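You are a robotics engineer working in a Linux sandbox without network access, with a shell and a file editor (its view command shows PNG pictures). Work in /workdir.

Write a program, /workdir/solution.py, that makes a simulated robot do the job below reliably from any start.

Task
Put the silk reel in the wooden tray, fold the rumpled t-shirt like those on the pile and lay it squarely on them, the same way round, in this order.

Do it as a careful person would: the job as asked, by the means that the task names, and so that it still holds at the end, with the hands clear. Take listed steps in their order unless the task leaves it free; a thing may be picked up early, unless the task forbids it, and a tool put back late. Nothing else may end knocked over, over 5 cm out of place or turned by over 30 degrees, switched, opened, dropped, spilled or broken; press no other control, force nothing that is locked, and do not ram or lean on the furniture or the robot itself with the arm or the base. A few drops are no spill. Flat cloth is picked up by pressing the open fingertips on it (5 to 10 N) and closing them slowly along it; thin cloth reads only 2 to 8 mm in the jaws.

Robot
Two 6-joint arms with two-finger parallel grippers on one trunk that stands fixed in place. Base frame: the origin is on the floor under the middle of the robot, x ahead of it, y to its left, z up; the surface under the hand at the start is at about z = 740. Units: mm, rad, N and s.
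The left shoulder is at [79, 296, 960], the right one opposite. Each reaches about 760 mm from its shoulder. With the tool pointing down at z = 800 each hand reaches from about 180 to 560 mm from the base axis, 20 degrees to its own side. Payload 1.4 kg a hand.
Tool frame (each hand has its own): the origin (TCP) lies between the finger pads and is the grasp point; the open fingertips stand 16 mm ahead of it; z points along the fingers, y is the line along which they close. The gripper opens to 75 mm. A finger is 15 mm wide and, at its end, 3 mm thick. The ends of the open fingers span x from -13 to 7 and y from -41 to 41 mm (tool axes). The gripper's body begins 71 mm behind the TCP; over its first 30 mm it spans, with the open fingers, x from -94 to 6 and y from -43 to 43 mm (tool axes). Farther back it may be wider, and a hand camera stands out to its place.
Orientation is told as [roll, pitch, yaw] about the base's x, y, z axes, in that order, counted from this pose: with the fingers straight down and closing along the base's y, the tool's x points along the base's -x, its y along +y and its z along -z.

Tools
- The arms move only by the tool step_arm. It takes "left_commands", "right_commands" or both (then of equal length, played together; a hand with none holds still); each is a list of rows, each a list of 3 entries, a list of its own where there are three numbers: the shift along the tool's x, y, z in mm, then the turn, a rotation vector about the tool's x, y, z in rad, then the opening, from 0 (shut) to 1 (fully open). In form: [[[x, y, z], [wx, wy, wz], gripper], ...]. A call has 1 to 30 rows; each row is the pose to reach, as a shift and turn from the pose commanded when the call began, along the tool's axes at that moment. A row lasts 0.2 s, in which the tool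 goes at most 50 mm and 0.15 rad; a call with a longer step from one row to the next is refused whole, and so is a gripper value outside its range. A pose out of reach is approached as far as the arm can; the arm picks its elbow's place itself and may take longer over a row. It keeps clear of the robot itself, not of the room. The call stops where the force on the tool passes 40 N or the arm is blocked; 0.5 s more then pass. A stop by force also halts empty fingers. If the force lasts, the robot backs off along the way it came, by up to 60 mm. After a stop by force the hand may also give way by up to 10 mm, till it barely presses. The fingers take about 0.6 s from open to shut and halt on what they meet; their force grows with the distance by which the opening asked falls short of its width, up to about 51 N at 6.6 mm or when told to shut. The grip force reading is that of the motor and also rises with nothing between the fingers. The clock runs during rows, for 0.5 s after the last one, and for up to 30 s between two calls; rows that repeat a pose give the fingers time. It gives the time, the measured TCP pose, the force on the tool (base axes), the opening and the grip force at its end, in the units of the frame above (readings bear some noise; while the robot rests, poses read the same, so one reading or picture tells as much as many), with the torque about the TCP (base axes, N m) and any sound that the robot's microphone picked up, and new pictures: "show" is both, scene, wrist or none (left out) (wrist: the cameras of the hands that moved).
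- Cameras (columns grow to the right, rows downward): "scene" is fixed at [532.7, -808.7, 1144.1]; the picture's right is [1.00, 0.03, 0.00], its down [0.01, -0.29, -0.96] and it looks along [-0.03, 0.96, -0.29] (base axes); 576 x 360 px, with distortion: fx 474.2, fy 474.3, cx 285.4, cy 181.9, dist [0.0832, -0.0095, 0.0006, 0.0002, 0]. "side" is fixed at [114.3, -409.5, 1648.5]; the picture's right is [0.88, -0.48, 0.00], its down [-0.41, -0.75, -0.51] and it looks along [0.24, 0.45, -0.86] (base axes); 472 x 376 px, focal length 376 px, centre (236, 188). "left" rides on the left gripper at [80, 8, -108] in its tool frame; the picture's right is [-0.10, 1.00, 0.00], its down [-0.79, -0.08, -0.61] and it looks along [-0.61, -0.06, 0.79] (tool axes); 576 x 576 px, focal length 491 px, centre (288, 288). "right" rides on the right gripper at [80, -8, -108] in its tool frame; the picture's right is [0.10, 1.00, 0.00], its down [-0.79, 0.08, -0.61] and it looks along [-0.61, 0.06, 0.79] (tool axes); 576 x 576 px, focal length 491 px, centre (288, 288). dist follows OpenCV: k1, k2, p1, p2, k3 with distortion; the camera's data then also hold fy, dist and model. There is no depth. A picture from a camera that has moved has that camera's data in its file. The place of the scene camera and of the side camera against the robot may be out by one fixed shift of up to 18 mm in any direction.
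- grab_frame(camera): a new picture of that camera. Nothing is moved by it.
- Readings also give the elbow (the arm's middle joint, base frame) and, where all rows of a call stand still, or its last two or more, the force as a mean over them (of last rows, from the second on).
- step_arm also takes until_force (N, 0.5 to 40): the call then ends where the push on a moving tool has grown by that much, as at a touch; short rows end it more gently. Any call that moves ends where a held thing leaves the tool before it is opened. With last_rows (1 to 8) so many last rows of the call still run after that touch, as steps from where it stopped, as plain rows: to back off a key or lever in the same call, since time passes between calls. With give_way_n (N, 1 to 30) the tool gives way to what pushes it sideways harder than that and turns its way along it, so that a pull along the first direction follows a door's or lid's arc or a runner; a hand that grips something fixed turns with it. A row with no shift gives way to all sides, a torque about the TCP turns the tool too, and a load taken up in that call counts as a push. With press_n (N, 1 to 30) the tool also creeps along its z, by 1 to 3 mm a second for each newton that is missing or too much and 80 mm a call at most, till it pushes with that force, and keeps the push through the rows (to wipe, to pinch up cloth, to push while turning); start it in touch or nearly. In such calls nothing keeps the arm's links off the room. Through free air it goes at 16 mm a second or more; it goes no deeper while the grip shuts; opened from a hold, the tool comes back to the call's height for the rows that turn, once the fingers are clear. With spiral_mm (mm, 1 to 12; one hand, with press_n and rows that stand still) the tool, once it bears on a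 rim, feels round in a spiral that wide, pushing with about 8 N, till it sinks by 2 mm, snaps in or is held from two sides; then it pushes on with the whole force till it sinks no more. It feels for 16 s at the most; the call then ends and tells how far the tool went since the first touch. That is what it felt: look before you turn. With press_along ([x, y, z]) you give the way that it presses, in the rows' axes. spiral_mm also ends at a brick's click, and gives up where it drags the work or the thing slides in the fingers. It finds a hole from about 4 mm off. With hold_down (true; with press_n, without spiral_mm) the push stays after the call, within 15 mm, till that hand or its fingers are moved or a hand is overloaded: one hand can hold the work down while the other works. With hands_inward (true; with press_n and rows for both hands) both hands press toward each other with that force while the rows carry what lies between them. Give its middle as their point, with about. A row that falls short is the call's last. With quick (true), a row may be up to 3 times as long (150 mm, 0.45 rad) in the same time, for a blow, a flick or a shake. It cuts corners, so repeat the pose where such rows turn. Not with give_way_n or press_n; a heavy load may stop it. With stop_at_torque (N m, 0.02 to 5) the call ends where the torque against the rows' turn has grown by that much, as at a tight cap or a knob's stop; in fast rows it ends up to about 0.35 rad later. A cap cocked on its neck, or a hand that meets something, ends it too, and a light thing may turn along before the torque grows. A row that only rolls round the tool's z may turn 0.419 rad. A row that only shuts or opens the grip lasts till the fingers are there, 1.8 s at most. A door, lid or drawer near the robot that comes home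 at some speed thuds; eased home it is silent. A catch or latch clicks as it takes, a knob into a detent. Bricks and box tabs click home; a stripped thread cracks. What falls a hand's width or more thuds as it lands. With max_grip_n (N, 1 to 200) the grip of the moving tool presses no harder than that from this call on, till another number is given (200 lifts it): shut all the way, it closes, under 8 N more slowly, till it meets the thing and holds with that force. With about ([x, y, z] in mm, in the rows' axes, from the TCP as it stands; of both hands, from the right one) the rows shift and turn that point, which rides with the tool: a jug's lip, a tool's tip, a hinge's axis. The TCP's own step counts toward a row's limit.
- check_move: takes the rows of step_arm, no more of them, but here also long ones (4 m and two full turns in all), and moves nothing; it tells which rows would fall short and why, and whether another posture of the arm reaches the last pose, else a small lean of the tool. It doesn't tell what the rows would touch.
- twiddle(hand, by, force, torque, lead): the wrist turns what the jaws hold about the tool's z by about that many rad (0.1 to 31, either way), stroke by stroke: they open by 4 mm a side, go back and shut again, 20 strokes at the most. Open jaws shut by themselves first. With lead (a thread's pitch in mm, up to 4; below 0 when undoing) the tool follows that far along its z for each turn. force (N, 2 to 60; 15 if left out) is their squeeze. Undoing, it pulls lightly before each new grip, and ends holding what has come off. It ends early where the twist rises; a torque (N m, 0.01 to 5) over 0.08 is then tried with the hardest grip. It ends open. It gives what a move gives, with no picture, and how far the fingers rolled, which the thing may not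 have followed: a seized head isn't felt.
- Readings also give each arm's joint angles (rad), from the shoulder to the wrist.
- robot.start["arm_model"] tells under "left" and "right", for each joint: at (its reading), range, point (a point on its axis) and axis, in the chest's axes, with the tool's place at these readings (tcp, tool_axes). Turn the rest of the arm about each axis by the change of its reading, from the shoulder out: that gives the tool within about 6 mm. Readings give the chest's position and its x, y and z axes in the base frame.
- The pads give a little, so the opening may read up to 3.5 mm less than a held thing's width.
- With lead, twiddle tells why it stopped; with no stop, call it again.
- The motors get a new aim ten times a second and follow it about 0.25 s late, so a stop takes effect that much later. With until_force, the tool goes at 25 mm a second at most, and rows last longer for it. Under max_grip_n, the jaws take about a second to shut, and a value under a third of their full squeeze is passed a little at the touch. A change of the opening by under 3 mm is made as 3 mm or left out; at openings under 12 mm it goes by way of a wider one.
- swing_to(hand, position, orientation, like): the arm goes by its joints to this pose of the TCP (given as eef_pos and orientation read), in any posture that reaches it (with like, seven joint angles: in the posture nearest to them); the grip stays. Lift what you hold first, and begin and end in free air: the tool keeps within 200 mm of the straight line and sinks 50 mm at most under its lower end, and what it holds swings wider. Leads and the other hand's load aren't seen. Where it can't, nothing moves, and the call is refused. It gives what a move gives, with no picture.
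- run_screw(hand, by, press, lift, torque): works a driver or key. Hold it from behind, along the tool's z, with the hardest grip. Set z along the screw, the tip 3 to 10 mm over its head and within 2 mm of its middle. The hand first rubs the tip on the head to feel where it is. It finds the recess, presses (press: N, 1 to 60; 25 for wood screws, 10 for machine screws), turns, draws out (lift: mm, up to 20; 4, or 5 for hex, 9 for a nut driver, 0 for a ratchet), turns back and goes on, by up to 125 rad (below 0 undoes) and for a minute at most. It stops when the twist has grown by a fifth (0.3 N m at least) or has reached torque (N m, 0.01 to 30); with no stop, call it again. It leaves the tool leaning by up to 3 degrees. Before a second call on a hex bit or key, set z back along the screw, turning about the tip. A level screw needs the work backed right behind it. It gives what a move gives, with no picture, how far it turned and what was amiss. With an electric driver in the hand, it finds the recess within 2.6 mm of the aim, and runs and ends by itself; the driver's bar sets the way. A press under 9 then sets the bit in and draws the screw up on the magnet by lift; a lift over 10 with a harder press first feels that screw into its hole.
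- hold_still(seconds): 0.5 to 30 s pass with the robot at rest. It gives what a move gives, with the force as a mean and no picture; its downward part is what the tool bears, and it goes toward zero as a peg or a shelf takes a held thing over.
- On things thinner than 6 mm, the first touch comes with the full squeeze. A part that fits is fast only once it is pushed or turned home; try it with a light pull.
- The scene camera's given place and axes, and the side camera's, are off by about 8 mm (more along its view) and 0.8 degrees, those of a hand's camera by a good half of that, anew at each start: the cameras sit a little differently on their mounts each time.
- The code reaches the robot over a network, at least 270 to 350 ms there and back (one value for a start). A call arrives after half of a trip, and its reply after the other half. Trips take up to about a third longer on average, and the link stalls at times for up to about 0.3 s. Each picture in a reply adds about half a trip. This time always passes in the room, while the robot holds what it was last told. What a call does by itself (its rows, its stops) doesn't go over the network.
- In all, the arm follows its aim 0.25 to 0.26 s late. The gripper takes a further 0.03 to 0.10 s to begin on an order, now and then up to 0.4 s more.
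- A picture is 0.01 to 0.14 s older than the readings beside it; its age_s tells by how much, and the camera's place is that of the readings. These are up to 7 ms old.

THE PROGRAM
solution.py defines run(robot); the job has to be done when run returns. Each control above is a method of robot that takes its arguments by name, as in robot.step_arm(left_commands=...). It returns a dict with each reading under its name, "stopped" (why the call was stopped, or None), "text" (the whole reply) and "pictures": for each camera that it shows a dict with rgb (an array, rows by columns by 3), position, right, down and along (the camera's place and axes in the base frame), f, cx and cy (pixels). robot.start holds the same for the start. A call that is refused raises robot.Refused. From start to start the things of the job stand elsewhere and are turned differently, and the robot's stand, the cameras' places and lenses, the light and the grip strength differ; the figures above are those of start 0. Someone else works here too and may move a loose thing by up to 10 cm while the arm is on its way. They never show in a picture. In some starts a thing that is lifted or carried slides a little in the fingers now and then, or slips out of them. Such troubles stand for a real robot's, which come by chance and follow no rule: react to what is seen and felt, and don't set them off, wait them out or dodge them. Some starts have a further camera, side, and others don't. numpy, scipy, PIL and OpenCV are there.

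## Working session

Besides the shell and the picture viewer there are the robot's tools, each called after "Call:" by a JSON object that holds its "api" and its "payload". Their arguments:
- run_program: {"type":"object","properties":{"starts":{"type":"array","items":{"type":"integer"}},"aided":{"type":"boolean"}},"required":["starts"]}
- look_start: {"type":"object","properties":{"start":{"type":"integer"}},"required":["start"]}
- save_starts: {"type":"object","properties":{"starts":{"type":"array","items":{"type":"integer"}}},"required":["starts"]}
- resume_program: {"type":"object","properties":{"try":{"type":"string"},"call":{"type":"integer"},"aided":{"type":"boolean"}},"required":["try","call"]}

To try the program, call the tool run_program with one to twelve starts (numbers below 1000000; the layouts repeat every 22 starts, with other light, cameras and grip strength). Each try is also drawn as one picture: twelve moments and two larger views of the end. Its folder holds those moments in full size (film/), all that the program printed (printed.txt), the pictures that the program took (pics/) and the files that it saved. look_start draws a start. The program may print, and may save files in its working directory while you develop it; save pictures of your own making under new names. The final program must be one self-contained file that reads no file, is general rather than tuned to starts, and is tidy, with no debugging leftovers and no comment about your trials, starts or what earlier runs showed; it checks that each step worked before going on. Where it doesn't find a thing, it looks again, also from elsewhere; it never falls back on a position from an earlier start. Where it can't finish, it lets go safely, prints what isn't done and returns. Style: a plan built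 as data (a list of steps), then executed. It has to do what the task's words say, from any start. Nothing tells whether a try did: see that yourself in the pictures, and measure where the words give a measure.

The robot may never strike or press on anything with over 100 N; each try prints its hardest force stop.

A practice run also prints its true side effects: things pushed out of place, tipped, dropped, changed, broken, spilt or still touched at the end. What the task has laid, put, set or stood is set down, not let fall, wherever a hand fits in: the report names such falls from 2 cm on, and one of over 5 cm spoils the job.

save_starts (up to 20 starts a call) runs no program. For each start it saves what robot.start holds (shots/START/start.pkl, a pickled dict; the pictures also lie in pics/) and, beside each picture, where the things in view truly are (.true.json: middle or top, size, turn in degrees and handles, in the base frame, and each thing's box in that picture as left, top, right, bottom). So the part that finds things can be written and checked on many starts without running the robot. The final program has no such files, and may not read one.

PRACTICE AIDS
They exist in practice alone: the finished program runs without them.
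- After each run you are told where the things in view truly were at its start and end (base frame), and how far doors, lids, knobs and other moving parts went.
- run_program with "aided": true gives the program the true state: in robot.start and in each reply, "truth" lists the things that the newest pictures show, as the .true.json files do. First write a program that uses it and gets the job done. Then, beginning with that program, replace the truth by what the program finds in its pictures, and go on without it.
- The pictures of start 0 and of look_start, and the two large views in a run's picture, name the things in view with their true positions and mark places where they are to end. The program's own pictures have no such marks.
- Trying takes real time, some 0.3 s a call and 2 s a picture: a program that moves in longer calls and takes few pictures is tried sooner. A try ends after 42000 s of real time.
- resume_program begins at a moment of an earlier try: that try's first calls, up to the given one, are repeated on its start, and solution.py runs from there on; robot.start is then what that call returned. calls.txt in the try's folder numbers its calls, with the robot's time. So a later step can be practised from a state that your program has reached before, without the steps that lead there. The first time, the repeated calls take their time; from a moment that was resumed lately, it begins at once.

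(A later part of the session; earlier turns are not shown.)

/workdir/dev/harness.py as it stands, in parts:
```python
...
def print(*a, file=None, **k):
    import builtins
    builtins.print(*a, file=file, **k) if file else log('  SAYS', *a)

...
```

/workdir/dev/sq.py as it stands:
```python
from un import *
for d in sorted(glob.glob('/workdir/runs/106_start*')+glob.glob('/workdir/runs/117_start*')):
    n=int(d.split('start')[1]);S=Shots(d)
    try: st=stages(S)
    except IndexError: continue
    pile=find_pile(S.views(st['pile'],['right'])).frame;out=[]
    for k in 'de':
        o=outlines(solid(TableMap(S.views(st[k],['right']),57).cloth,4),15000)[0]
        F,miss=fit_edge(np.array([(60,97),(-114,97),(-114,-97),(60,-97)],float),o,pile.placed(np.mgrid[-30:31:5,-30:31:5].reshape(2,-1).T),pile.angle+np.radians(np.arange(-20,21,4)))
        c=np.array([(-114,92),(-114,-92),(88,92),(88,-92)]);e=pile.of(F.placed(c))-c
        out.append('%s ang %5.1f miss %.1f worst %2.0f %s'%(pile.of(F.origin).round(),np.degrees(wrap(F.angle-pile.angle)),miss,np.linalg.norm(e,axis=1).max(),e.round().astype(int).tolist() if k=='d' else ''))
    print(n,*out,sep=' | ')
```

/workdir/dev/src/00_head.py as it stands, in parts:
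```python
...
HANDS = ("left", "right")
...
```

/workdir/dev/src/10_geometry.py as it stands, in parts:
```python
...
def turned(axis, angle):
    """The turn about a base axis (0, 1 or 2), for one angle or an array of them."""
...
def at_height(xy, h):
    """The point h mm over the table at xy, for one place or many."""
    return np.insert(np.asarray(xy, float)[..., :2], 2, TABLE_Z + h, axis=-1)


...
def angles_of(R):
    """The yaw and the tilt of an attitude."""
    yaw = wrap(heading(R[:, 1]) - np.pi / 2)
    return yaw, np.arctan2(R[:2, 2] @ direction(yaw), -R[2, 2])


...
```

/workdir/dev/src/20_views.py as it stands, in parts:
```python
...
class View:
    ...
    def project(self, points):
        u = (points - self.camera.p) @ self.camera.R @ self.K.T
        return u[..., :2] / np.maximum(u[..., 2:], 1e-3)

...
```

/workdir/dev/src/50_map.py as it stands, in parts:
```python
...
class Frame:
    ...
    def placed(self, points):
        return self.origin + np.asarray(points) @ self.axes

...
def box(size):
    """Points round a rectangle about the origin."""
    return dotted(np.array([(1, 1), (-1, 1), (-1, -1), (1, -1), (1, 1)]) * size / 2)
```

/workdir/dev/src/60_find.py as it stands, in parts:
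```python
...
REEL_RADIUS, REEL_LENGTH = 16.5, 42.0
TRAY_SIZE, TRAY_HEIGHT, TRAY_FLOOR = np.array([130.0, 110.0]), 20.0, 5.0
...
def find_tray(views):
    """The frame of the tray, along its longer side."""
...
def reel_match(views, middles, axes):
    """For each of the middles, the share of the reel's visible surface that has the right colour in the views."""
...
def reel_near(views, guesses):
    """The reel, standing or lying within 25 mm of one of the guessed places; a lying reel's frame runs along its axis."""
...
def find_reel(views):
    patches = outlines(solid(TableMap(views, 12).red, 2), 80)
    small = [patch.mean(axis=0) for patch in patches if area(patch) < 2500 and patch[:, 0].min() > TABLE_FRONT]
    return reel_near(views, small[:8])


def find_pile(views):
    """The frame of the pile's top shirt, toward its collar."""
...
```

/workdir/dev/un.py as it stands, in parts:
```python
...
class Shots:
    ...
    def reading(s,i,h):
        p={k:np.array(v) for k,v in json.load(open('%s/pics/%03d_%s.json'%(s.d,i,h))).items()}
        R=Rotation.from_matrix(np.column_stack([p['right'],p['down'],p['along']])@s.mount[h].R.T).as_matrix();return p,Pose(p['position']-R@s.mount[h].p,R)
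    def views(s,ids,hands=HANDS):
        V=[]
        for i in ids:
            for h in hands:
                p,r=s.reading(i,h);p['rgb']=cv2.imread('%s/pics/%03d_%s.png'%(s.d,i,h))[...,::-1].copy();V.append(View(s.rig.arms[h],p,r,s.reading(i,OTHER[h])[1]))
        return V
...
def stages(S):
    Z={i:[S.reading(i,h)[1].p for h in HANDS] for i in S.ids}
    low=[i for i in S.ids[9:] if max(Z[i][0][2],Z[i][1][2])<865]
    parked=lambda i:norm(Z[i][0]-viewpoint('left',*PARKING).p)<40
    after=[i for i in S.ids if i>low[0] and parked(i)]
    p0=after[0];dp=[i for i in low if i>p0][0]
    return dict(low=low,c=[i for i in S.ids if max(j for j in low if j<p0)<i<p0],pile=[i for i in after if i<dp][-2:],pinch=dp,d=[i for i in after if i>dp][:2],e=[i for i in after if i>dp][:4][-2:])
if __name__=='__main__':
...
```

Call:
{"api": "run_program", "payload": {"starts": [1038,1039,1040,1041,1042,1043,1044,1045,1046,1047,1049,1055]}}

```text
start 1038: the program ran to its end; ended at 369 s after 213 calls; force stops 0; side effects: none; picture: runs/120_start1038/film.png
truly, at the start (base frame, mm): silk reel middle [546.0, -260.0, 761.0], turned -134.0 degrees; wooden tray top [341.0, 524.0, 744.0], turned -113.0 degrees; rumpled t-shirt middle [418.0, 123.0, 748.0], its own corners (two of the hem, then the upper outer ends) [[343.0, 274.0, 742.0], [220.0, 50.0, 742.0], [465.0, -115.0, 743.0], [471.0, 323.0, 741.0]], the middle of its top edge [593.0, 118.0, 742.0], 67% lying open; folded yellow t-shirt middle [338.0, -267.0, 771.0], turned -89.0 degrees; folded yellow t-shirt middle [349.0, -274.0, 750.0], turned -91.0 degrees; neck disc middle [319.0, -555.0, 744.0], turned -90.0 degrees; shoulder piece middle [222.0, -555.0, 753.0], turned -77.0 degrees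; wooden tray middle [341.0, 524.0, 750.0], turned -113.0 degrees
truly, at the end (base frame, mm): silk reel middle [336.0, 525.0, 766.0], turned -36.0 degrees; wooden tray top [341.0, 524.0, 744.0], turned -113.0 degrees; rumpled t-shirt middle [330.0, -268.0, 792.0], its own corners (two of the hem, then the upper outer ends) [[411.0, -240.0, 792.0], [410.0, -303.0, 788.0], [359.0, -210.0, 803.0], [382.0, -287.0, 788.0]], the middle of its top edge [447.0, -267.0, 783.0], 29% lying open; folded yellow t-shirt middle [338.0, -267.0, 771.0], turned -89.0 degrees; folded yellow t-shirt middle [349.0, -274.0, 750.0], turned -91.0 degrees; wooden tray middle [341.0, 524.0, 750.0], turned -113.0 degrees; neck disc middle [319.0, -555.0, 744.0], turned -90.0 degrees; shoulder piece middle [222.0, -555.0, 753.0], turned -77.0 degrees
The reel is in the tray, and the t-shirt lies folded on the pile.

start 1039: the program ran to its end; ended at 387 s after 215 calls; force stops 0; side effects: none; picture: runs/120_start1039/film.png
truly, at the start (base frame, mm): silk reel middle [602.0, -231.0, 761.0], turned 72.0 degrees; wooden tray top [353.0, 463.0, 744.0], turned -72.0 degrees; rumpled t-shirt middle [392.0, 162.0, 748.0], its own corners (two of the hem, then the upper outer ends) [[314.0, 311.0, 742.0], [197.0, 83.0, 742.0], [446.0, -75.0, 743.0], [441.0, 363.0, 741.0]], the middle of its top edge [568.0, 161.0, 742.0], 67% lying open; folded yellow t-shirt middle [338.0, -267.0, 771.0], turned -89.0 degrees; folded yellow t-shirt middle [349.0, -274.0, 750.0], turned -91.0 degrees; neck disc middle [319.0, -555.0, 744.0], turned -90.0 degrees; shoulder piece middle [222.0, -555.0, 753.0], turned -77.0 degrees; wooden tray middle [353.0, 463.0, 750.0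], turned -72.0 degrees
truly, at the end (base frame, mm): silk reel middle [348.0, 463.0, 766.0], turned 173.0 degrees; wooden tray top [353.0, 463.0, 744.0], turned -72.0 degrees; rumpled t-shirt middle [325.0, -264.0, 794.0], its own corners (two of the hem, then the upper outer ends) [[414.0, -203.0, 794.0], [389.0, -274.0, 789.0], [364.0, -219.0, 800.0], [333.0, -289.0, 790.0]], the middle of its top edge [424.0, -252.0, 783.0], 28% lying open; folded yellow t-shirt middle [338.0, -267.0, 771.0], turned -89.0 degrees; folded yellow t-shirt middle [349.0, -274.0, 750.0], turned -91.0 degrees; wooden tray middle [353.0, 463.0, 750.0], turned -72.0 degrees; neck disc middle [319.0, -555.0, 744.0], turned -90.0 degrees; shoulder piece middle [222.0, -555.0, 753.0], turned -77.0 degrees
The reel is in the tray, and the t-shirt lies folded on the pile.

start 1040: the program ran to its end; ended at 348 s after 191 calls; force stops 0; side effects: none; picture: runs/120_start1040/film.png
truly, at the start (base frame, mm): silk reel middle [617.0, -86.0, 761.0], turned 133.0 degrees; wooden tray top [370.0, 437.0, 744.0], turned -100.0 degrees; rumpled t-shirt middle [404.0, 159.0, 748.0], its own corners (two of the hem, then the upper outer ends) [[305.0, 295.0, 742.0], [220.0, 55.0, 742.0], [489.0, -69.0, 743.0], [424.0, 364.0, 741.0]], the middle of its top edge [577.0, 181.0, 742.0], 67% lying open; folded yellow t-shirt middle [338.0, -267.0, 771.0], turned -89.0 degrees; wooden tray middle [370.0, 437.0, 750.0], turned -100.0 degrees; folded yellow t-shirt middle [349.0, -274.0, 750.0], turned -91.0 degrees; neck disc middle [319.0, -555.0, 744.0], turned -90.0 degrees
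truly, at the end (base frame, mm): silk reel middle [381.0, 443.0, 766.0], turned -165.0 degrees; wooden tray top [370.0, 437.0, 744.0], turned -100.0 degrees; rumpled t-shirt middle [329.0, -270.0, 792.0], its own corners (two of the hem, then the upper outer ends) [[430.0, -232.0, 789.0], [398.0, -296.0, 789.0], [358.0, -234.0, 797.0], [371.0, -288.0, 789.0]], the middle of its top edge [432.0, -265.0, 783.0], 29% lying open; folded yellow t-shirt middle [338.0, -267.0, 771.0], turned -89.0 degrees; folded yellow t-shirt middle [349.0, -274.0, 750.0], turned -91.0 degrees; wooden tray middle [370.0, 437.0, 750.0], turned -100.0 degrees
The reel is in the tray, and the t-shirt lies folded on the pile.

start 1041: the program ran to its end; ended at 386 s after 215 calls; force stops 0; side effects: none; picture: runs/120_start1041/film.png
truly, at the start (base frame, mm): silk reel middle [533.0, -244.0, 761.0], turned 41.0 degrees; wooden tray top [265.0, 396.0, 744.0], turned -50.0 degrees; rumpled t-shirt middle [421.0, 152.0, 748.0], its own corners (two of the hem, then the upper outer ends) [[351.0, 304.0, 742.0], [222.0, 84.0, 742.0], [462.0, -89.0, 743.0], [480.0, 349.0, 741.0]], the middle of its top edge [596.0, 141.0, 742.0], 67% lying open; folded yellow t-shirt middle [338.0, -267.0, 771.0], turned -89.0 degrees; folded yellow t-shirt middle [349.0, -274.0, 750.0], turned -91.0 degrees; neck disc middle [319.0, -555.0, 744.0], turned -90.0 degrees; wooden tray middle [265.0, 396.0, 750.0], turned -50.0 degrees
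truly, at the end (base frame, mm): silk reel middle [258.0, 400.0, 766.0], turned -159.0 degrees; wooden tray top [265.0, 396.0, 744.0], turned -50.0 degrees; rumpled t-shirt middle [331.0, -266.0, 792.0], its own corners (two of the hem, then the upper outer ends) [[406.0, -226.0, 789.0], [388.0, -299.0, 789.0], [381.0, -221.0, 797.0], [375.0, -278.0, 786.0]], the middle of its top edge [431.0, -253.0, 785.0], 30% lying open; folded yellow t-shirt middle [338.0, -267.0, 771.0], turned -89.0 degrees; folded yellow t-shirt middle [349.0, -274.0, 750.0], turned -91.0 degrees; wooden tray middle [265.0, 396.0, 750.0], turned -50.0 degrees
The reel is in the tray, and the t-shirt lies folded on the pile.

start 1042: the program ran to its end; ended at 392 s after 212 calls; force stops 0; side effects: none; picture: runs/120_start1042/film.png
truly, at the start (base frame, mm): silk reel middle [541.0, -316.0, 761.0], turned -96.0 degrees; wooden tray top [375.0, 476.0, 744.0], turned -111.0 degrees; rumpled t-shirt middle [399.0, 170.0, 748.0], its own corners (two of the hem, then the upper outer ends) [[303.0, 308.0, 742.0], [214.0, 69.0, 742.0], [479.0, -59.0, 742.0], [424.0, 375.0, 741.0]], the middle of its top edge [573.0, 189.0, 742.0], 67% lying open; neck disc middle [319.0, -505.0, 744.0], turned -90.0 degrees; shoulder piece middle [222.0, -505.0, 753.0], turned -77.0 degrees; folded yellow t-shirt middle [338.0, -217.0, 771.0], turned -89.0 degrees; wooden tray middle [375.0, 476.0, 750.0], turned -111.0 degrees; folded yellow t-shirt middle [349.0, -224.0, 750.0], turned -91.0 degrees; form slice middle [318.0, -622.0, 753.0], turned -95.0 degrees; form slice middle [418.0, -622.0, 753.0], turned -97.0 degrees
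truly, at the end (base frame, mm): silk reel middle [373.0, 475.0, 766.0], turned -7.0 degrees; wooden tray top [375.0, 476.0, 744.0], turned -111.0 degrees; rumpled t-shirt middle [321.0, -216.0, 793.0], its own corners (two of the hem, then the upper outer ends) [[431.0, -175.0, 792.0], [404.0, -251.0, 791.0], [368.0, -199.0, 791.0], [290.0, -229.0, 786.0]], the middle of its top edge [426.0, -194.0, 803.0], 29% lying open; folded yellow t-shirt middle [338.0, -217.0, 771.0], turned -89.0 degrees; folded yellow t-shirt middle [349.0, -224.0, 750.0], turned -91.0 degrees; wooden tray middle [375.0, 476.0, 750.0], turned -111.0 degrees; neck disc middle [319.0, -505.0, 744.0], turned -90.0 degrees; shoulder piece middle [222.0, -505.0, 753.0], turned -77.0 degrees
The reel is in the tray, and the t-shirt lies folded on the pile.

start 1043: the program ran to its end; ended at 370 s after 204 calls; force stops 0; side effects: none; picture: runs/120_start1043/film.png
truly, at the start (base frame, mm): silk reel middle [542.0, -431.0, 761.0], turned -139.0 degrees; wooden tray top [340.0, 280.0, 744.0], turned -100.0 degrees; rumpled t-shirt middle [365.0, -30.0, 748.0], its own corners (two of the hem, then the upper outer ends) [[290.0, 121.0, 742.0], [167.0, -103.0, 742.0], [412.0, -268.0, 743.0], [418.0, 170.0, 741.0]], the middle of its top edge [540.0, -35.0, 742.0], 67% lying open; folded yellow t-shirt middle [338.0, -417.0, 771.0], turned -89.0 degrees; folded yellow t-shirt middle [349.0, -424.0, 750.0], turned -91.0 degrees; wooden tray middle [340.0, 280.0, 750.0], turned -100.0 degrees
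truly, at the end (base frame, mm): silk reel middle [346.0, 313.0, 769.0], turned -36.0 degrees; wooden tray top [340.0, 281.0, 744.0], turned -100.0 degrees; rumpled t-shirt middle [326.0, -413.0, 792.0], its own corners (two of the hem, then the upper outer ends) [[420.0, -390.0, 792.0], [407.0, -452.0, 789.0], [355.0, -379.0, 800.0], [360.0, -436.0, 787.0]], the middle of its top edge [435.0, -412.0, 786.0], 29% lying open; folded yellow t-shirt middle [339.0, -416.0, 771.0], turned -88.0 degrees; folded yellow t-shirt middle [350.0, -423.0, 750.0], turned -91.0 degrees; wooden tray middle [340.0, 281.0, 750.0], turned -100.0 degrees; neck disc middle [319.0, -705.0, 744.0], turned -90.0 degrees; shoulder piece middle [222.0, -705.0, 753.0], turned -77.0 degrees
The reel is in the tray, and the t-shirt lies folded on the pile.

start 1044: the program ran to its end; ended at 362 s after 201 calls; force stops 0; side effects: none; picture: runs/120_start1044/film.png
truly, at the start (base frame, mm): silk reel middle [544.0, -71.0, 761.0], turned 5.0 degrees; wooden tray top [352.0, 465.0, 744.0], turned -67.0 degrees; rumpled t-shirt middle [404.0, 144.0, 748.0], its own corners (two of the hem, then the upper outer ends) [[305.0, 280.0, 742.0], [221.0, 39.0, 742.0], [490.0, -84.0, 743.0], [423.0, 349.0, 741.0]], the middle of its top edge [577.0, 167.0, 742.0], 67% lying open; folded yellow t-shirt middle [338.0, -267.0, 771.0], turned -89.0 degrees; folded yellow t-shirt middle [349.0, -274.0, 750.0], turned -91.0 degrees; wooden tray middle [352.0, 465.0, 750.0], turned -67.0 degrees; neck disc middle [319.0, -555.0, 744.0], turned -90.0 degrees
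truly, at the end (base frame, mm): silk reel middle [355.0, 473.0, 766.0], turned 68.0 degrees; wooden tray top [352.0, 465.0, 744.0], turned -67.0 degrees; rumpled t-shirt middle [327.0, -264.0, 793.0], its own corners (two of the hem, then the upper outer ends) [[415.0, -200.0, 793.0], [397.0, -270.0, 790.0], [362.0, -219.0, 804.0], [353.0, -274.0, 786.0]], the middle of its top edge [433.0, -247.0, 783.0], 28% lying open; folded yellow t-shirt middle [338.0, -267.0, 771.0], turned -89.0 degrees; folded yellow t-shirt middle [349.0, -274.0, 750.0], turned -91.0 degrees; wooden tray middle [352.0, 465.0, 750.0], turned -67.0 degrees
The reel is in the tray, and the t-shirt lies folded on the pile.

start 1045: the program ran to its end; ended at 343 s after 187 calls; force stops 0; side effects: none; picture: runs/120_start1045/film.png
truly, at the start (base frame, mm): silk reel middle [650.0, 27.0, 761.0], turned -135.0 degrees; wooden tray top [365.0, 481.0, 744.0], turned -117.0 degrees; rumpled t-shirt middle [396.0, 198.0, 748.0], its own corners (two of the hem, then the upper outer ends) [[297.0, 333.0, 742.0], [215.0, 91.0, 742.0], [484.0, -29.0, 743.0], [415.0, 403.0, 742.0]], the middle of its top edge [570.0, 223.0, 742.0], 67% lying open; folded yellow t-shirt middle [338.0, -217.0, 771.0], turned -89.0 degrees; folded yellow t-shirt middle [349.0, -224.0, 750.0], turned -91.0 degrees; neck disc middle [319.0, -505.0, 744.0], turned -90.0 degrees; wooden tray middle [365.0, 481.0, 750.0], turned -117.0 degrees
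truly, at the end (base frame, mm): silk reel middle [375.0, 489.0, 766.0], turned -79.0 degrees; wooden tray top [365.0, 481.0, 744.0], turned -117.0 degrees; rumpled t-shirt middle [334.0, -216.0, 793.0], its own corners (two of the hem, then the upper outer ends) [[419.0, -163.0, 788.0], [354.0, -258.0, 790.0], [384.0, -185.0, 796.0], [382.0, -236.0, 793.0]], the middle of its top edge [449.0, -195.0, 783.0], 30% lying open; folded yellow t-shirt middle [338.0, -217.0, 771.0], turned -89.0 degrees; folded yellow t-shirt middle [349.0, -224.0, 750.0], turned -91.0 degrees; wooden tray middle [365.0, 481.0, 750.0], turned -117.0 degrees
The reel is in the tray, and the t-shirt lies folded on the pile.

start 1046: the program ran to its end; ended at 138 s after 83 calls; force stops 0; side effects: none; picture: runs/120_start1046/film.png
truly, at the start (base frame, mm): silk reel middle [583.0, -178.0, 761.0], turned -170.0 degrees; wooden tray top [360.0, 470.0, 744.0], turned -98.0 degrees; rumpled t-shirt middle [407.0, 83.0, 748.0], its own corners (two of the hem, then the upper outer ends) [[301.0, 213.0, 742.0], [230.0, -32.0, 742.0], [505.0, -140.0, 743.0], [416.0, 289.0, 741.0]], the middle of its top edge [579.0, 115.0, 742.0], 67% lying open; folded yellow t-shirt middle [338.0, -317.0, 771.0], turned -89.0 degrees; folded yellow t-shirt middle [349.0, -324.0, 750.0], turned -91.0 degrees; wooden tray middle [360.0, 470.0, 750.0], turned -98.0 degrees
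truly, at the end (base frame, mm): silk reel middle [583.0, -178.0, 761.0], turned -170.0 degrees; wooden tray top [360.0, 470.0, 744.0], turned -98.0 degrees; rumpled t-shirt middle [407.0, 83.0, 748.0], its own corners (two of the hem, then the upper outer ends) [[301.0, 213.0, 742.0], [230.0, -32.0, 742.0], [505.0, -140.0, 743.0], [416.0, 289.0, 741.0]], the middle of its top edge [579.0, 115.0, 742.0], 67% lying open; folded yellow t-shirt middle [338.0, -317.0, 771.0], turned -89.0 degrees; folded yellow t-shirt middle [349.0, -324.0, 750.0], turned -91.0 degrees
Could not put the silk reel in the tray: the reel is no longer where it was.
Could not put the silk reel in the tray: the reel is no longer where it was.
Could not put the silk reel in the tray: the reel is no longer where it was.
Could not put the silk reel in the tray: the reel is no longer where it was.
Could not put the silk reel in the tray: the reel is no longer where it was.
Not done: put the silk reel in the tray; lay the t-shirt face down with one side folded in; fold in its other side; fold it in half; lay it on the pile; square it up and smooth it

start 1047: the program ran to its end; ended at 346 s after 186 calls; force stops 0; side effects: none; picture: runs/120_start1047/film.png
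truly, at the start (base frame, mm): silk reel middle [580.0, -335.0, 761.0], turned -115.0 degrees; wooden tray top [361.0, 220.0, 744.0], turned -62.0 degrees; rumpled t-shirt middle [443.0, -45.0, 748.0], its own corners (two of the hem, then the upper outer ends) [[372.0, 107.0, 742.0], [244.0, -115.0, 742.0], [485.0, -285.0, 743.0], [501.0, 153.0, 741.0]], the middle of its top edge [618.0, -55.0, 742.0], 68% lying open; folded yellow t-shirt middle [388.0, -467.0, 771.0], turned -89.0 degrees; wooden tray middle [361.0, 220.0, 750.0], turned -62.0 degrees; folded yellow t-shirt middle [399.0, -474.0, 750.0], turned -91.0 degrees; shoulder piece middle [272.0, -755.0, 753.0], turned -77.0 degrees; neck disc middle [369.0, -755.0, 744.0], turned -90.0 degrees
truly, at the end (base frame, mm): silk reel middle [364.0, 223.0, 766.0], turned -47.0 degrees; wooden tray top [361.0, 220.0, 744.0], turned -62.0 degrees; rumpled t-shirt middle [386.0, -465.0, 795.0], its own corners (two of the hem, then the upper outer ends) [[460.0, -430.0, 795.0], [447.0, -486.0, 788.0], [425.0, -424.0, 810.0], [433.0, -463.0, 788.0]], the middle of its top edge [498.0, -464.0, 784.0], 28% lying open; folded yellow t-shirt middle [388.0, -467.0, 771.0], turned -89.0 degrees; folded yellow t-shirt middle [399.0, -474.0, 750.0], turned -91.0 degrees; wooden tray middle [361.0, 220.0, 750.0], turned -62.0 degrees; neck disc middle [369.0, -755.0, 744.0], turned -90.0 degrees
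The reel is in the tray, and the t-shirt lies folded on the pile.

start 1049: the program ran to its end; ended at 363 s after 198 calls; force stops 0; side effects: none; picture: runs/120_start1049/film.png
truly, at the start (base frame, mm): silk reel middle [532.0, -309.0, 761.0], turned 12.0 degrees; wooden tray top [266.0, 271.0, 744.0], turned -117.0 degrees; rumpled t-shirt middle [411.0, 54.0, 748.0], its own corners (two of the hem, then the upper outer ends) [[331.0, 202.0, 742.0], [216.0, -26.0, 742.0], [467.0, -183.0, 743.0], [458.0, 255.0, 741.0]], the middle of its top edge [586.0, 55.0, 742.0], 67% lying open; folded yellow t-shirt middle [338.0, -367.0, 771.0], turned -89.0 degrees; folded yellow t-shirt middle [349.0, -374.0, 750.0], turned -91.0 degrees; wooden tray middle [266.0, 271.0, 750.0], turned -117.0 degrees; shoulder piece middle [222.0, -655.0, 753.0], turned -77.0 degrees; neck disc middle [319.0, -655.0, 744.0], turned -90.0 degrees; bun foot middle [221.0, -772.0, 754.0], turned -78.0 degrees; form slice middle [318.0, -772.0, 753.0], turned -95.0 degrees; form slice middle [418.0, -772.0, 753.0], turned -97.0 degrees
truly, at the end (base frame, mm): silk reel middle [268.0, 283.0, 766.0], turned 75.0 degrees; wooden tray top [266.0, 271.0, 744.0], turned -117.0 degrees; rumpled t-shirt middle [327.0, -366.0, 792.0], its own corners (two of the hem, then the upper outer ends) [[417.0, -329.0, 795.0], [405.0, -410.0, 787.0], [367.0, -332.0, 798.0], [365.0, -385.0, 787.0]], the middle of its top edge [432.0, -357.0, 783.0], 29% lying open; folded yellow t-shirt middle [338.0, -367.0, 771.0], turned -89.0 degrees; folded yellow t-shirt middle [349.0, -374.0, 750.0], turned -91.0 degrees; wooden tray middle [266.0, 271.0, 750.0], turned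 -117.0 degrees; neck disc middle [319.0, -655.0, 744.0], turned -90.0 degrees; shoulder piece middle [222.0, -655.0, 753.0], turned -77.0 degrees
The reel is in the tray, and the t-shirt lies folded on the pile.

start 1055: the program ran to its end; ended at 377 s after 203 calls; force stops 0; side effects: none; picture: runs/120_start1055/film.png
truly, at the start (base frame, mm): silk reel middle [589.0, -356.0, 761.0], turned 42.0 degrees; wooden tray top [424.0, 320.0, 744.0], turned -117.0 degrees; rumpled t-shirt middle [491.0, -80.0, 748.0], its own corners (two of the hem, then the upper outer ends) [[390.0, 54.0, 742.0], [310.0, -188.0, 742.0], [581.0, -306.0, 743.0], [508.0, 126.0, 741.0]], the middle of its top edge [665.0, -54.0, 742.0], 67% lying open; folded yellow t-shirt middle [388.0, -467.0, 771.0], turned -89.0 degrees; folded yellow t-shirt middle [399.0, -474.0, 750.0], turned -91.0 degrees; neck disc middle [369.0, -755.0, 744.0], turned -90.0 degrees; wooden tray middle [424.0, 320.0, 750.0], turned -117.0 degrees
truly, at the end (base frame, mm): silk reel middle [426.0, 322.0, 766.0], turned 128.0 degrees; wooden tray top [424.0, 320.0, 744.0], turned -117.0 degrees; rumpled t-shirt middle [376.0, -456.0, 796.0], its own corners (two of the hem, then the upper outer ends) [[473.0, -441.0, 793.0], [470.0, -473.0, 797.0], [398.0, -425.0, 813.0], [392.0, -473.0, 786.0]], the middle of its top edge [478.0, -453.0, 799.0], 25% lying open; folded yellow t-shirt middle [388.0, -467.0, 771.0], turned -89.0 degrees; folded yellow t-shirt middle [399.0, -474.0, 750.0], turned -91.0 degrees; wooden tray middle [424.0, 320.0, 750.0], turned -117.0 degrees; neck disc middle [369.0, -755.0, 744.0], turned -90.0 degrees
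The reel is in the tray, and the t-shirt lies folded on the pile.
```

```bash
cd /workdir/dev; sed -i 's/e=\[i for i in after if i>dp\]\[:4\]\[-2:\]/e=[i for i in after if i>dp][-2:]/' un.py; timeout 560 python3 un.py 120; sed -i "s#glob.glob('/workdir/runs/106_start\*')+glob.glob('/workdir/runs/117_start\*')#glob.glob('/workdir/runs/%s_start*'%sys.argv[1])#" sq.py; python3 sq.py 120
```

```text
1038 4 extent [-112.  -97.] [108.  96.] 
1039 5 extent [-114.  -97.] [101. 102.] 
1040 6 extent [-109. -103.] [101. 101.] 
1041 7 extent [-118.  -99.] [114. 101.] 
1042 8 extent [-115. -104.] [ 97. 103.] 
1043 9 extent [-118.  -95.] [102. 107.] 
1044 10 extent [-113.  -97.] [102. 103.] 
1045 11 extent [-111. -100.] [113. 106.] 
1046 incomplete
1047 13 extent [-108.  -98.] [114.  99.] 
1049 15 extent [-119.  -98.] [106. 104.] 
1055 21 extent [-111.  -83.] [ 99. 109.] 
1038 | [5. 0.] ang   0.2 miss 2.8 worst  6 [[5, 0], [6, 0], [5, 1], [6, 1]] | [3. 1.] ang   0.5 miss 1.8 worst  4 
1039 | [3. 1.] ang   3.5 miss 5.4 worst 11 [[-2, -6], [9, -6], [-2, 6], [9, 6]] | [1. 3.] ang   3.1 miss 1.9 worst 10 
1040 | [7. 1.] ang   1.6 miss 2.9 worst 10 [[4, -2], [9, -2], [4, 3], [9, 4]] | [6. 0.] ang   1.8 miss 2.7 worst  9 
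1041 | [1. 2.] ang   0.6 miss 2.6 worst  4 [[0, 1], [2, 1], [0, 3], [2, 3]] | [-1.  2.] ang   1.0 miss 2.4 worst  4 
1042 | [0. 1.] ang   1.1 miss 2.5 worst  4 [[-1, -1], [2, -1], [-2, 3], [2, 3]] | [-2. -0.] ang   1.0 miss 3.7 worst  4 
1043 | [1. 1.] ang  -4.4 miss 3.0 worst 12 [[8, 9], [-6, 10], [8, -6], [-7, -6]] | [-1.  2.] ang  -3.3 miss 2.6 worst 10 
1044 | [3. 3.] ang   3.7 miss 3.6 worst 12 [[-3, -5], [9, -4], [-3, 8], [9, 9]] | [2. 3.] ang   4.0 miss 1.9 worst 13 
1045 | [ 6. -2.] ang   0.6 miss 3.1 worst  7 [[5, -3], [6, -3], [5, -1], [6, -1]] | [ 3. -0.] ang   1.5 miss 3.3 worst  6 
1047 | [10. -2.] ang  -0.8 miss 3.7 worst 12 [[11, -1], [9, -1], [11, -4], [9, -4]] | [ 8. -2.] ang  -1.6 miss 2.8 worst 12 
1049 | [1. 2.] ang  -4.4 miss 2.5 worst 14 [[9, 11], [-5, 11], [8, -5], [-6, -4]] | [-1.  2.] ang  -3.4 miss 2.8 worst 11 
1055 | [8. 9.] ang  -3.1 miss 5.2 worst 20 [[13, 16], [3, 16], [13, 4], [2, 5]] | [5. 9.] ang  -3.2 miss 3.8 worst 18 
```

View /workdir/dev/u.png

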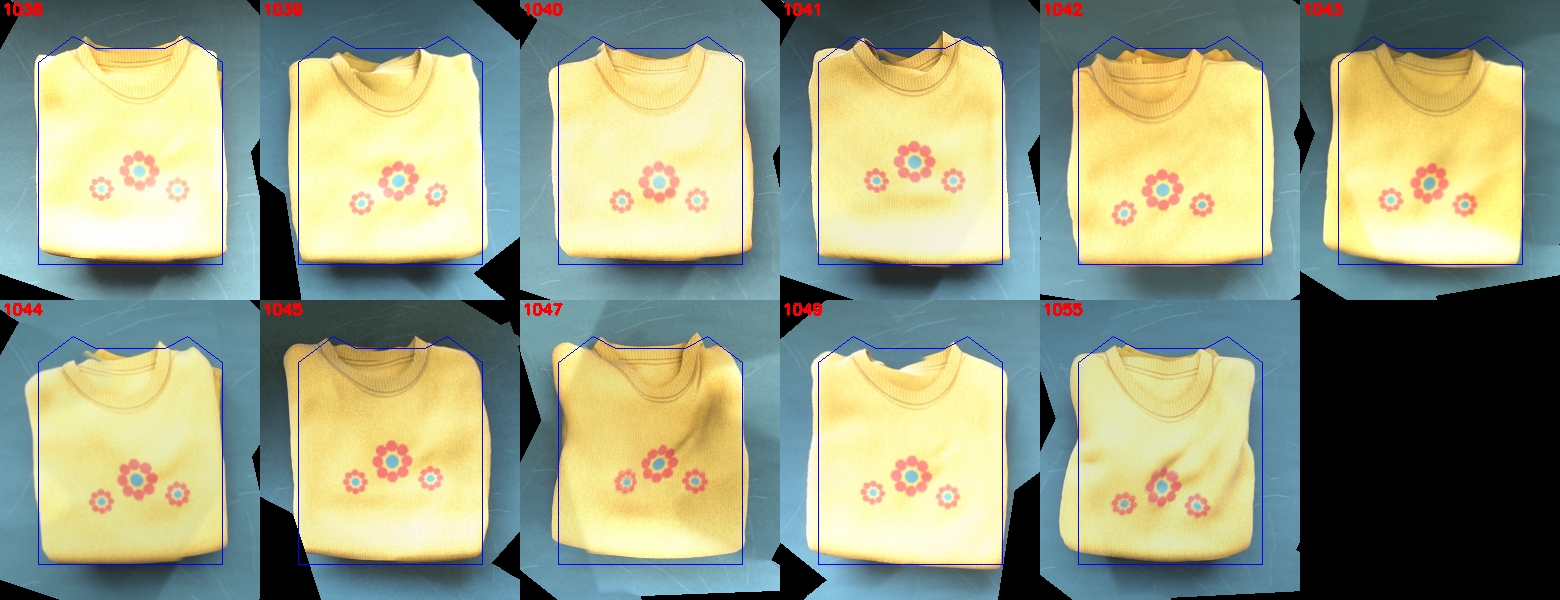

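```bash
cd /workdir/dev; cat > r46.py <<'EOF'
from un import *
S=Shots('/workdir/runs/120_start1046')
T=[];U=[]
g=(575,-180)
for i in S.ids[11:14]+S.ids[-1:]:
    h='right';v=S.views([i],[h])[0];x,y=v.project(at_height(g,18)).astype(int);sl=np.s_[max(y-100,0):max(y-100,0)+200,x-100:x+100]
    s=reel_near([v],[np.array(g,float)]);print(i,S.reading(i,h)[1].p.round())
    if s: print(i,h,s.frame.origin,s.frame.angle,s.lying,reel_match([v],at_height([s.frame.origin],REEL_RADIUS if s.lying else 21),turned(2,s.frame.angle)@turned(1,s.lying*np.pi/2)))
    P=g+np.mgrid[-25:26,-25:26].reshape(2,-1).T;m=reel_match([v],at_height(P,21),np.eye(3));print('  standing',m.max(),P[m.argmax()])
    m=np.zeros_like(v.rgb)+128
    for k,c in zip(v.colours,((0,120,0),(0,255,255),(0,80,160),(0,0,255),(255,0,255))): m[k]=c
    T.append(v.rgb[sl][...,::-1]);U.append(m[sl])
s=find_reel(S.views(S.ids[11:13],['right']));print(s.frame.origin,s.sure,s.lying)
S=Shots('/workdir/runs/120_start1043');W=[]
for i in S.ids[9:26]: print(i,[S.reading(i,h)[1].p.round() for h in HANDS])
cv2.imwrite('w.png',np.vstack([np.hstack(T),np.hstack(U)]))
EOF
python3 r46.py
```

```text
30 [ 459. -158.  905.]
30 right [ 571.88 -170.12] 0.0 False [0.96]
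  standing 0.9555643446997725 [ 572 -170]
32 [ 483. -248.  904.]
32 right [ 573.33 -174.11] 0.0 False [0.95]
  standing 0.9519619377593794 [ 573 -174]
35 [ 351. -370.  988.]
35 right [ 572.88 -174.88] 0.0 False [0.95]
  standing 0.9538719933888897 [ 573 -175]
99 [ 351. -369.  988.]
99 right [ 572.61 -174.89] 0.0 False [0.95]
  standing 0.9533554142005402 [ 572 -175]
[ 572.33 -171.42] True False
25 [array([314., 266., 955.]), array([ 349., -358.,  987.])]
27 [array([330., 258., 964.]), array([ 351., -358.,  988.])]
30 [array([349., 358., 987.]), array([ 447., -354.,  899.])]
32 [array([349., 360., 989.]), array([ 424., -441.,  898.])]
35 [array([348., 360., 988.]), array([ 500., -417.,  852.])]
44 [array([349., 387., 980.]), array([344., 292., 852.])]
62 [array([231., 330., 905.]), array([ 348., -359.,  992.])]
65 [array([225., 243., 903.]), array([ 349., -359.,  988.])]
67 [array([312., 267., 953.]), array([ 349., -359.,  988.])]
70 [array([331., 260., 964.]), array([ 349., -360.,  987.])]
72 [array([392., 100., 945.]), array([ 413., -196.,  939.])]
75 [array([232.,  83., 948.]), array([ 236., -200.,  944.])]
78 [array([348., 360., 986.]), array([ 340., -207.,  938.])]
82 [array([226., -65., 828.]), array([ 502., -125.,  829.])]
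104 [array([480., 225., 948.]), array([ 396., -140.,  942.])]
110 [array([301.,  70., 938.]), array([535., -32., 941.])]
114 [array([573., 272., 828.]), array([296., 122., 830.])]
```

View /workdir/dev/w.png

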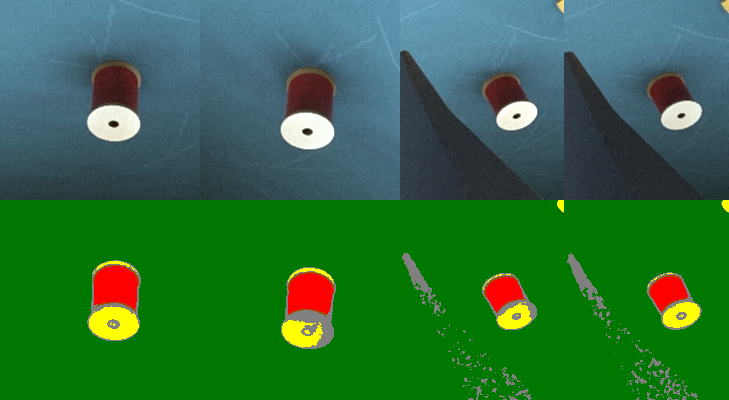

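```bash
cd /workdir/dev; cat > r46.py <<'EOF'
from un import *
S=Shots('/workdir/runs/120_start1046')
T=[];U=[]
g=(572.3,-171.4)
for i in (35,99):
    h='left';v=S.views([i],[h])[0];x,y=v.project(at_height(g,18)).astype(int)
    s=reel_near([v],[np.array(g,float)]);print(i,S.reading(i,h)[1].p.round(),angles_of(S.reading(i,h)[1].R))
    if s: print(i,h,s.frame.origin,s.frame.angle,s.lying,reel_match([v],at_height([s.frame.origin],REEL_RADIUS if s.lying else 21),turned(2,s.frame.angle)@turned(1,s.lying*np.pi/2)))
    P=g+np.mgrid[-55:56,-55:56].reshape(2,-1).T;m=reel_match([v],at_height(P,21),np.eye(3));print('  standing',m.max(),P[m.argmax()])
    im=v.rgb[...,::-1].copy();cv2.drawMarker(im,(int(x),int(y)),(0,255,0));T.append(cv2.resize(im,(300,300)))
for h in HANDS:
    V=S.views(S.ids[:9],[h]);r=find_reel(V);t=find_tray(V);p=find_pile(V);print(h,r and r.frame.origin,t and t.frame.origin,p and p.frame.origin,S.rig.arms[h].errors)
S=Shots('/workdir/runs/120_start1043')
t=find_tray(S.views([25,27],['left']));print(t.frame.origin)
for i,h in ((44,'right'),(62,'left'),(67,'left')):
    v=S.views([i],[h])[0];im=v.rgb[...,::-1].copy();cv2.polylines(im,[v.project(at_height(t.frame.placed(box(TRAY_SIZE)),20)).astype('i4')],True,(0,255,0));T.append(cv2.resize(im,(300,300)))
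cv2.imwrite('w.png',np.hstack(T))
EOF
python3 r46.py; cat src/30_calib.py
```

```text
35 [ 519. -128.  836.] (np.float64(-0.7704296364354892), np.float64(0.9838454663270171))
35 left [ 575.8 -175.9] 0.7853981633974483 True [0.91]
  standing 0.9068369811515448 [ 562.3 -163.4]
99 [ 521. -129.  833.] (np.float64(-0.772721970613389), np.float64(0.9877696803392474))
99 left [ 574.8 -174.9] 0.7853981633974483 True [0.92]
  standing 0.8981657410278991 [ 563.3 -163.4]
left None [345.45 470.41] None [ 0.01 -0.   -0.    0.03 -0.    0.03  0.    0.    0.01  0.21 -4.7  -4.08 -0.01 -0.01 -0.  ]
right [ 573.21 -170.7 ] None [ 335.66 -311.64] [ 0.01 -0.01 -0.   -0.    0.03  0.    0.    0.    0.01 -3.1   3.71  3.11 -0.   -0.01 -0.  ]
[339.72 279.88]

# ---------------------------------------------------------------- self-calibration
# An arm's errors: six joint offsets, the give of three joints under the arm's weight,
# and the shift and turn of the camera on its mount.

ERROR_SPREAD = np.array([.008, .008, .008, .04, .04, .04, .001, .001, .003, 4, 4, 6, .005, .005, .005])
USUAL_ERRORS = np.array([0, 0, 0, 0, 0, 0, .0005, .0005, .008, 0, 0, 0, 0, 0, 0])
FINGER_POINTS = np.array([[4.2, -39.4, 16.0], [4.2, 39.4, 16.0]]) - TIP


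def remounted(mount, errors):
    return Pose(mount.p + errors[9:12], Rotation.from_rotvec(errors[12:15]).as_matrix() @ mount.R)


def find_fingers(views):
    """The open fingers are the colourless part of all pictures: their points, and the mask beside them."""
    colour = np.mean([np.ptp(cv2.GaussianBlur(v.rgb, (0, 0), 0.8), axis=2) for v in views], axis=0)
    expected = (FINGER_POINTS - views[0].mount.p) @ views[0].mount.R @ views[0].K.T
    clear = np.zeros(colour.shape, np.uint8)
    cv2.fillPoly(clear, [np.array(CLEAR_OF_GRIPPER)], 1)
    found = []
    for (u, v), outward in zip((expected[:, :2] / expected[:, 2:]).astype(int), (-1, 1)):
        window = colour[v - 50:v + 70, u - 75:u + 75]
        level = 0.6 * np.percentile(window[80:], 8) + 0.4 * np.percentile(window[:20], 30)
        dark = cv2.morphologyEx((window < level).astype(np.uint8), cv2.MORPH_OPEN, np.ones((3, 3)))
        labels = cv2.connectedComponents(dark)[1]
        rows, columns = np.nonzero(labels == np.bincount(labels[-1], dark[-1], 1).argmax())
        if not 5 < rows.min() < 95:
            return None, clear
        found.append((u - 75 + columns[rows <= rows.min() + 2].mean(), v - 50.5 + rows.min()))
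    if abs(found[1][0] - found[0][0] - 265) > 45:
        return None, clear
    clear[:400] = 1
    for (u, v), outward in zip(found, (-1, 1)):
        outline = [(-10, -8), (8, -8), (55, 52), (260, 250), (-30, 250), (-30, 130), (-22, 30)]
        cv2.fillPoly(clear, [np.array([(u + outward * a, v + b) for a, b in outline], np.int32)], 0)
    return np.array(found), clear


def table_texture(view):
    """The fine grain of the bare table, seen from above at 1 mm a pixel: (grain, mask, origin)."""
    usable = view.colours.table & (view.arm.clear > 0) & (view.depths() < 560)
    usable = cv2.erode(usable.astype(np.uint8), np.ones((9, 9)))
    if usable.sum() < 3000:
        return None
    places = view.to_plane(np.argwhere(usable)[::50, ::-1])
    origin = np.floor(places.min(axis=0)) - 30
    size = tuple(int(s) for s in places.max(axis=0) + 30 - origin)
    mask = (view.warp(usable.astype(np.float32), origin, size, 1.0) > 0.99).astype(np.float32)
    shade = view.warp(np.log(view.rgb.mean(axis=2, dtype=np.float32) + 8), origin, size, 1.0) * mask
    fine, coarse = (cv2.GaussianBlur(shade, (0, 0), s) / (cv2.GaussianBlur(mask, (0, 0), s) + 1e-6) for s in (1.2, 4))
    return np.clip(fine - coarse, -0.04, 0.04) * mask, mask.astype(np.uint8), origin


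def find_patch(patch, texture, place, radius):
    """Where a patch lies in a table texture, within the radius of a place, or None."""
    grain, mask, origin = texture
    half = patch.shape[0] // 2
    x, y = (place - origin).astype(int)
    if not (0 <= x < mask.shape[1] and 0 <= y < mask.shape[0] and mask[y, x]):
        return None
    x0, y0 = max(x - half - radius, 0), max(y - half - radius, 0)
    score = cv2.matchTemplate(grain[y0:y + half + radius + 1, x0:x + half + radius + 1], patch, cv2.TM_CCORR_NORMED)
    _, best, _, (u, v) = cv2.minMaxLoc(score)
    if best < 0.55 or u in (0, score.shape[1] - 1) or v in (0, score.shape[0] - 1):
        return None
    fine = [0.5 * (a - c) / min(a - 2 * b + c, -1e-6) for a, b, c in (score[v, u - 1:u + 2], score[v - 1:v + 2, u])]
    score[max(v - 5, 0):v + 6, max(u - 5, 0):u + 6] = 0
    return origin + [x0 + half + u, y0 + half + v] + fine if score.max() < 0.85 * best else None


def match_table(views, radius, half=24):
    """Pairs of rays from two views that meet on one mark of the table: rows of (view, ray, view, ray)."""
    textures = [(i, t) for i, t in enumerate(map(table_texture, views)) if t is not None]
    pairs = []
    for i, (grain, mask, origin) in textures:
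        inside = cv2.erode(mask, np.ones((2 * half - 7, 2 * half - 7)))
        marks = cv2.goodFeaturesToTrack(grain, 30, 0.05, 25, mask=inside, blockSize=25)
        for x, y in [] if marks is None else marks[:, 0].astype(int):
            patch, place = grain[y - half:y + half + 1, x - half:x + half + 1], origin + [x, y]
            for j, texture in textures:
                again = find_patch(patch, texture, place, radius) if j != i else None
                if again is not None:
                    pairs.append([i, *views[i].rays(views[i].project(at_height(place, 0)))[0],
                                  j, *views[j].rays(views[j].project(at_height(again, 0)))[0]])
    return np.array(pairs).reshape(-1, 8)


def calibrate(arms, views):
    """Fits both arms' errors so that all views agree about the table. Returns how many matches agree."""
    own = {hand: [v for v in views if v.arm is arms[hand]] for hand in HANDS}
    fingers = {}
    for hand in HANDS:
        fingers[hand], arms[hand].clear = find_fingers(own[hand])

    def errors_of(x):
        return dict(zip(HANDS, USUAL_ERRORS + x.reshape(2, -1) * ERROR_SPREAD))

    def gaps(x, pairs):
        errors = errors_of(x)
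        cameras = [v.camera_with(errors[v.arm.hand]) for v in views]
        p, R = np.array([c.p for c in cameras]), np.array([c.R for c in cameras])
        hits = []
        for half in (pairs[:, :4], pairs[:, 4:]):
            index = half[:, 0].astype(int)
            d = np.einsum("nij,nj->ni", R[index], half[:, 1:])
            hits.append(p[index, :2] + d[:, :2] * (TABLE_Z - p[index, 2:]) / d[:, 2:])
        return hits[0] - hits[1]

    def priors(x):
        terms = [x]
        for hand, errors in errors_of(x).items():
            for view in own[hand][:2]:
                true_tip = forward(hand, bent(view.q, view.torques, errors))[0].p
                terms.append((true_tip - forward(hand, view.q)[0].p) / 6)
            if fingers[hand] is not None:
                mount = remounted(own[hand][0].mount, errors)
                seen = (FINGER_POINTS - mount.p) @ mount.R @ own[hand][0].K.T
                terms.append((seen[:, :2] / seen[:, 2:] - fingers[hand]).ravel() / 1.5)
        return np.concatenate(terms)

    x = ((np.array([arms[hand].errors for hand in HANDS]) - USUAL_ERRORS) / ERROR_SPREAD).ravel()
    for radius, scales in ((60, (30, 10, 5, 3)), (20, (3, 3))):
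        pairs = match_table(views, radius)
        for scale in scales:
            weights = 1 / np.hypot(1, np.linalg.norm(gaps(x, pairs), axis=1, keepdims=True) / scale)
            weights /= 2 * np.sqrt(1 + len(pairs) / 80)
            x = least_squares(lambda y: np.r_[(gaps(y, pairs) * weights).ravel(), priors(y)], x, max_nfev=3).x
        for hand, errors in errors_of(x).items():
            arms[hand].errors = errors
        for view in views:
            view.camera = view.camera_with(view.arm.errors)
    return int(np.sum(np.linalg.norm(gaps(x, pairs), axis=1) < 4))
```

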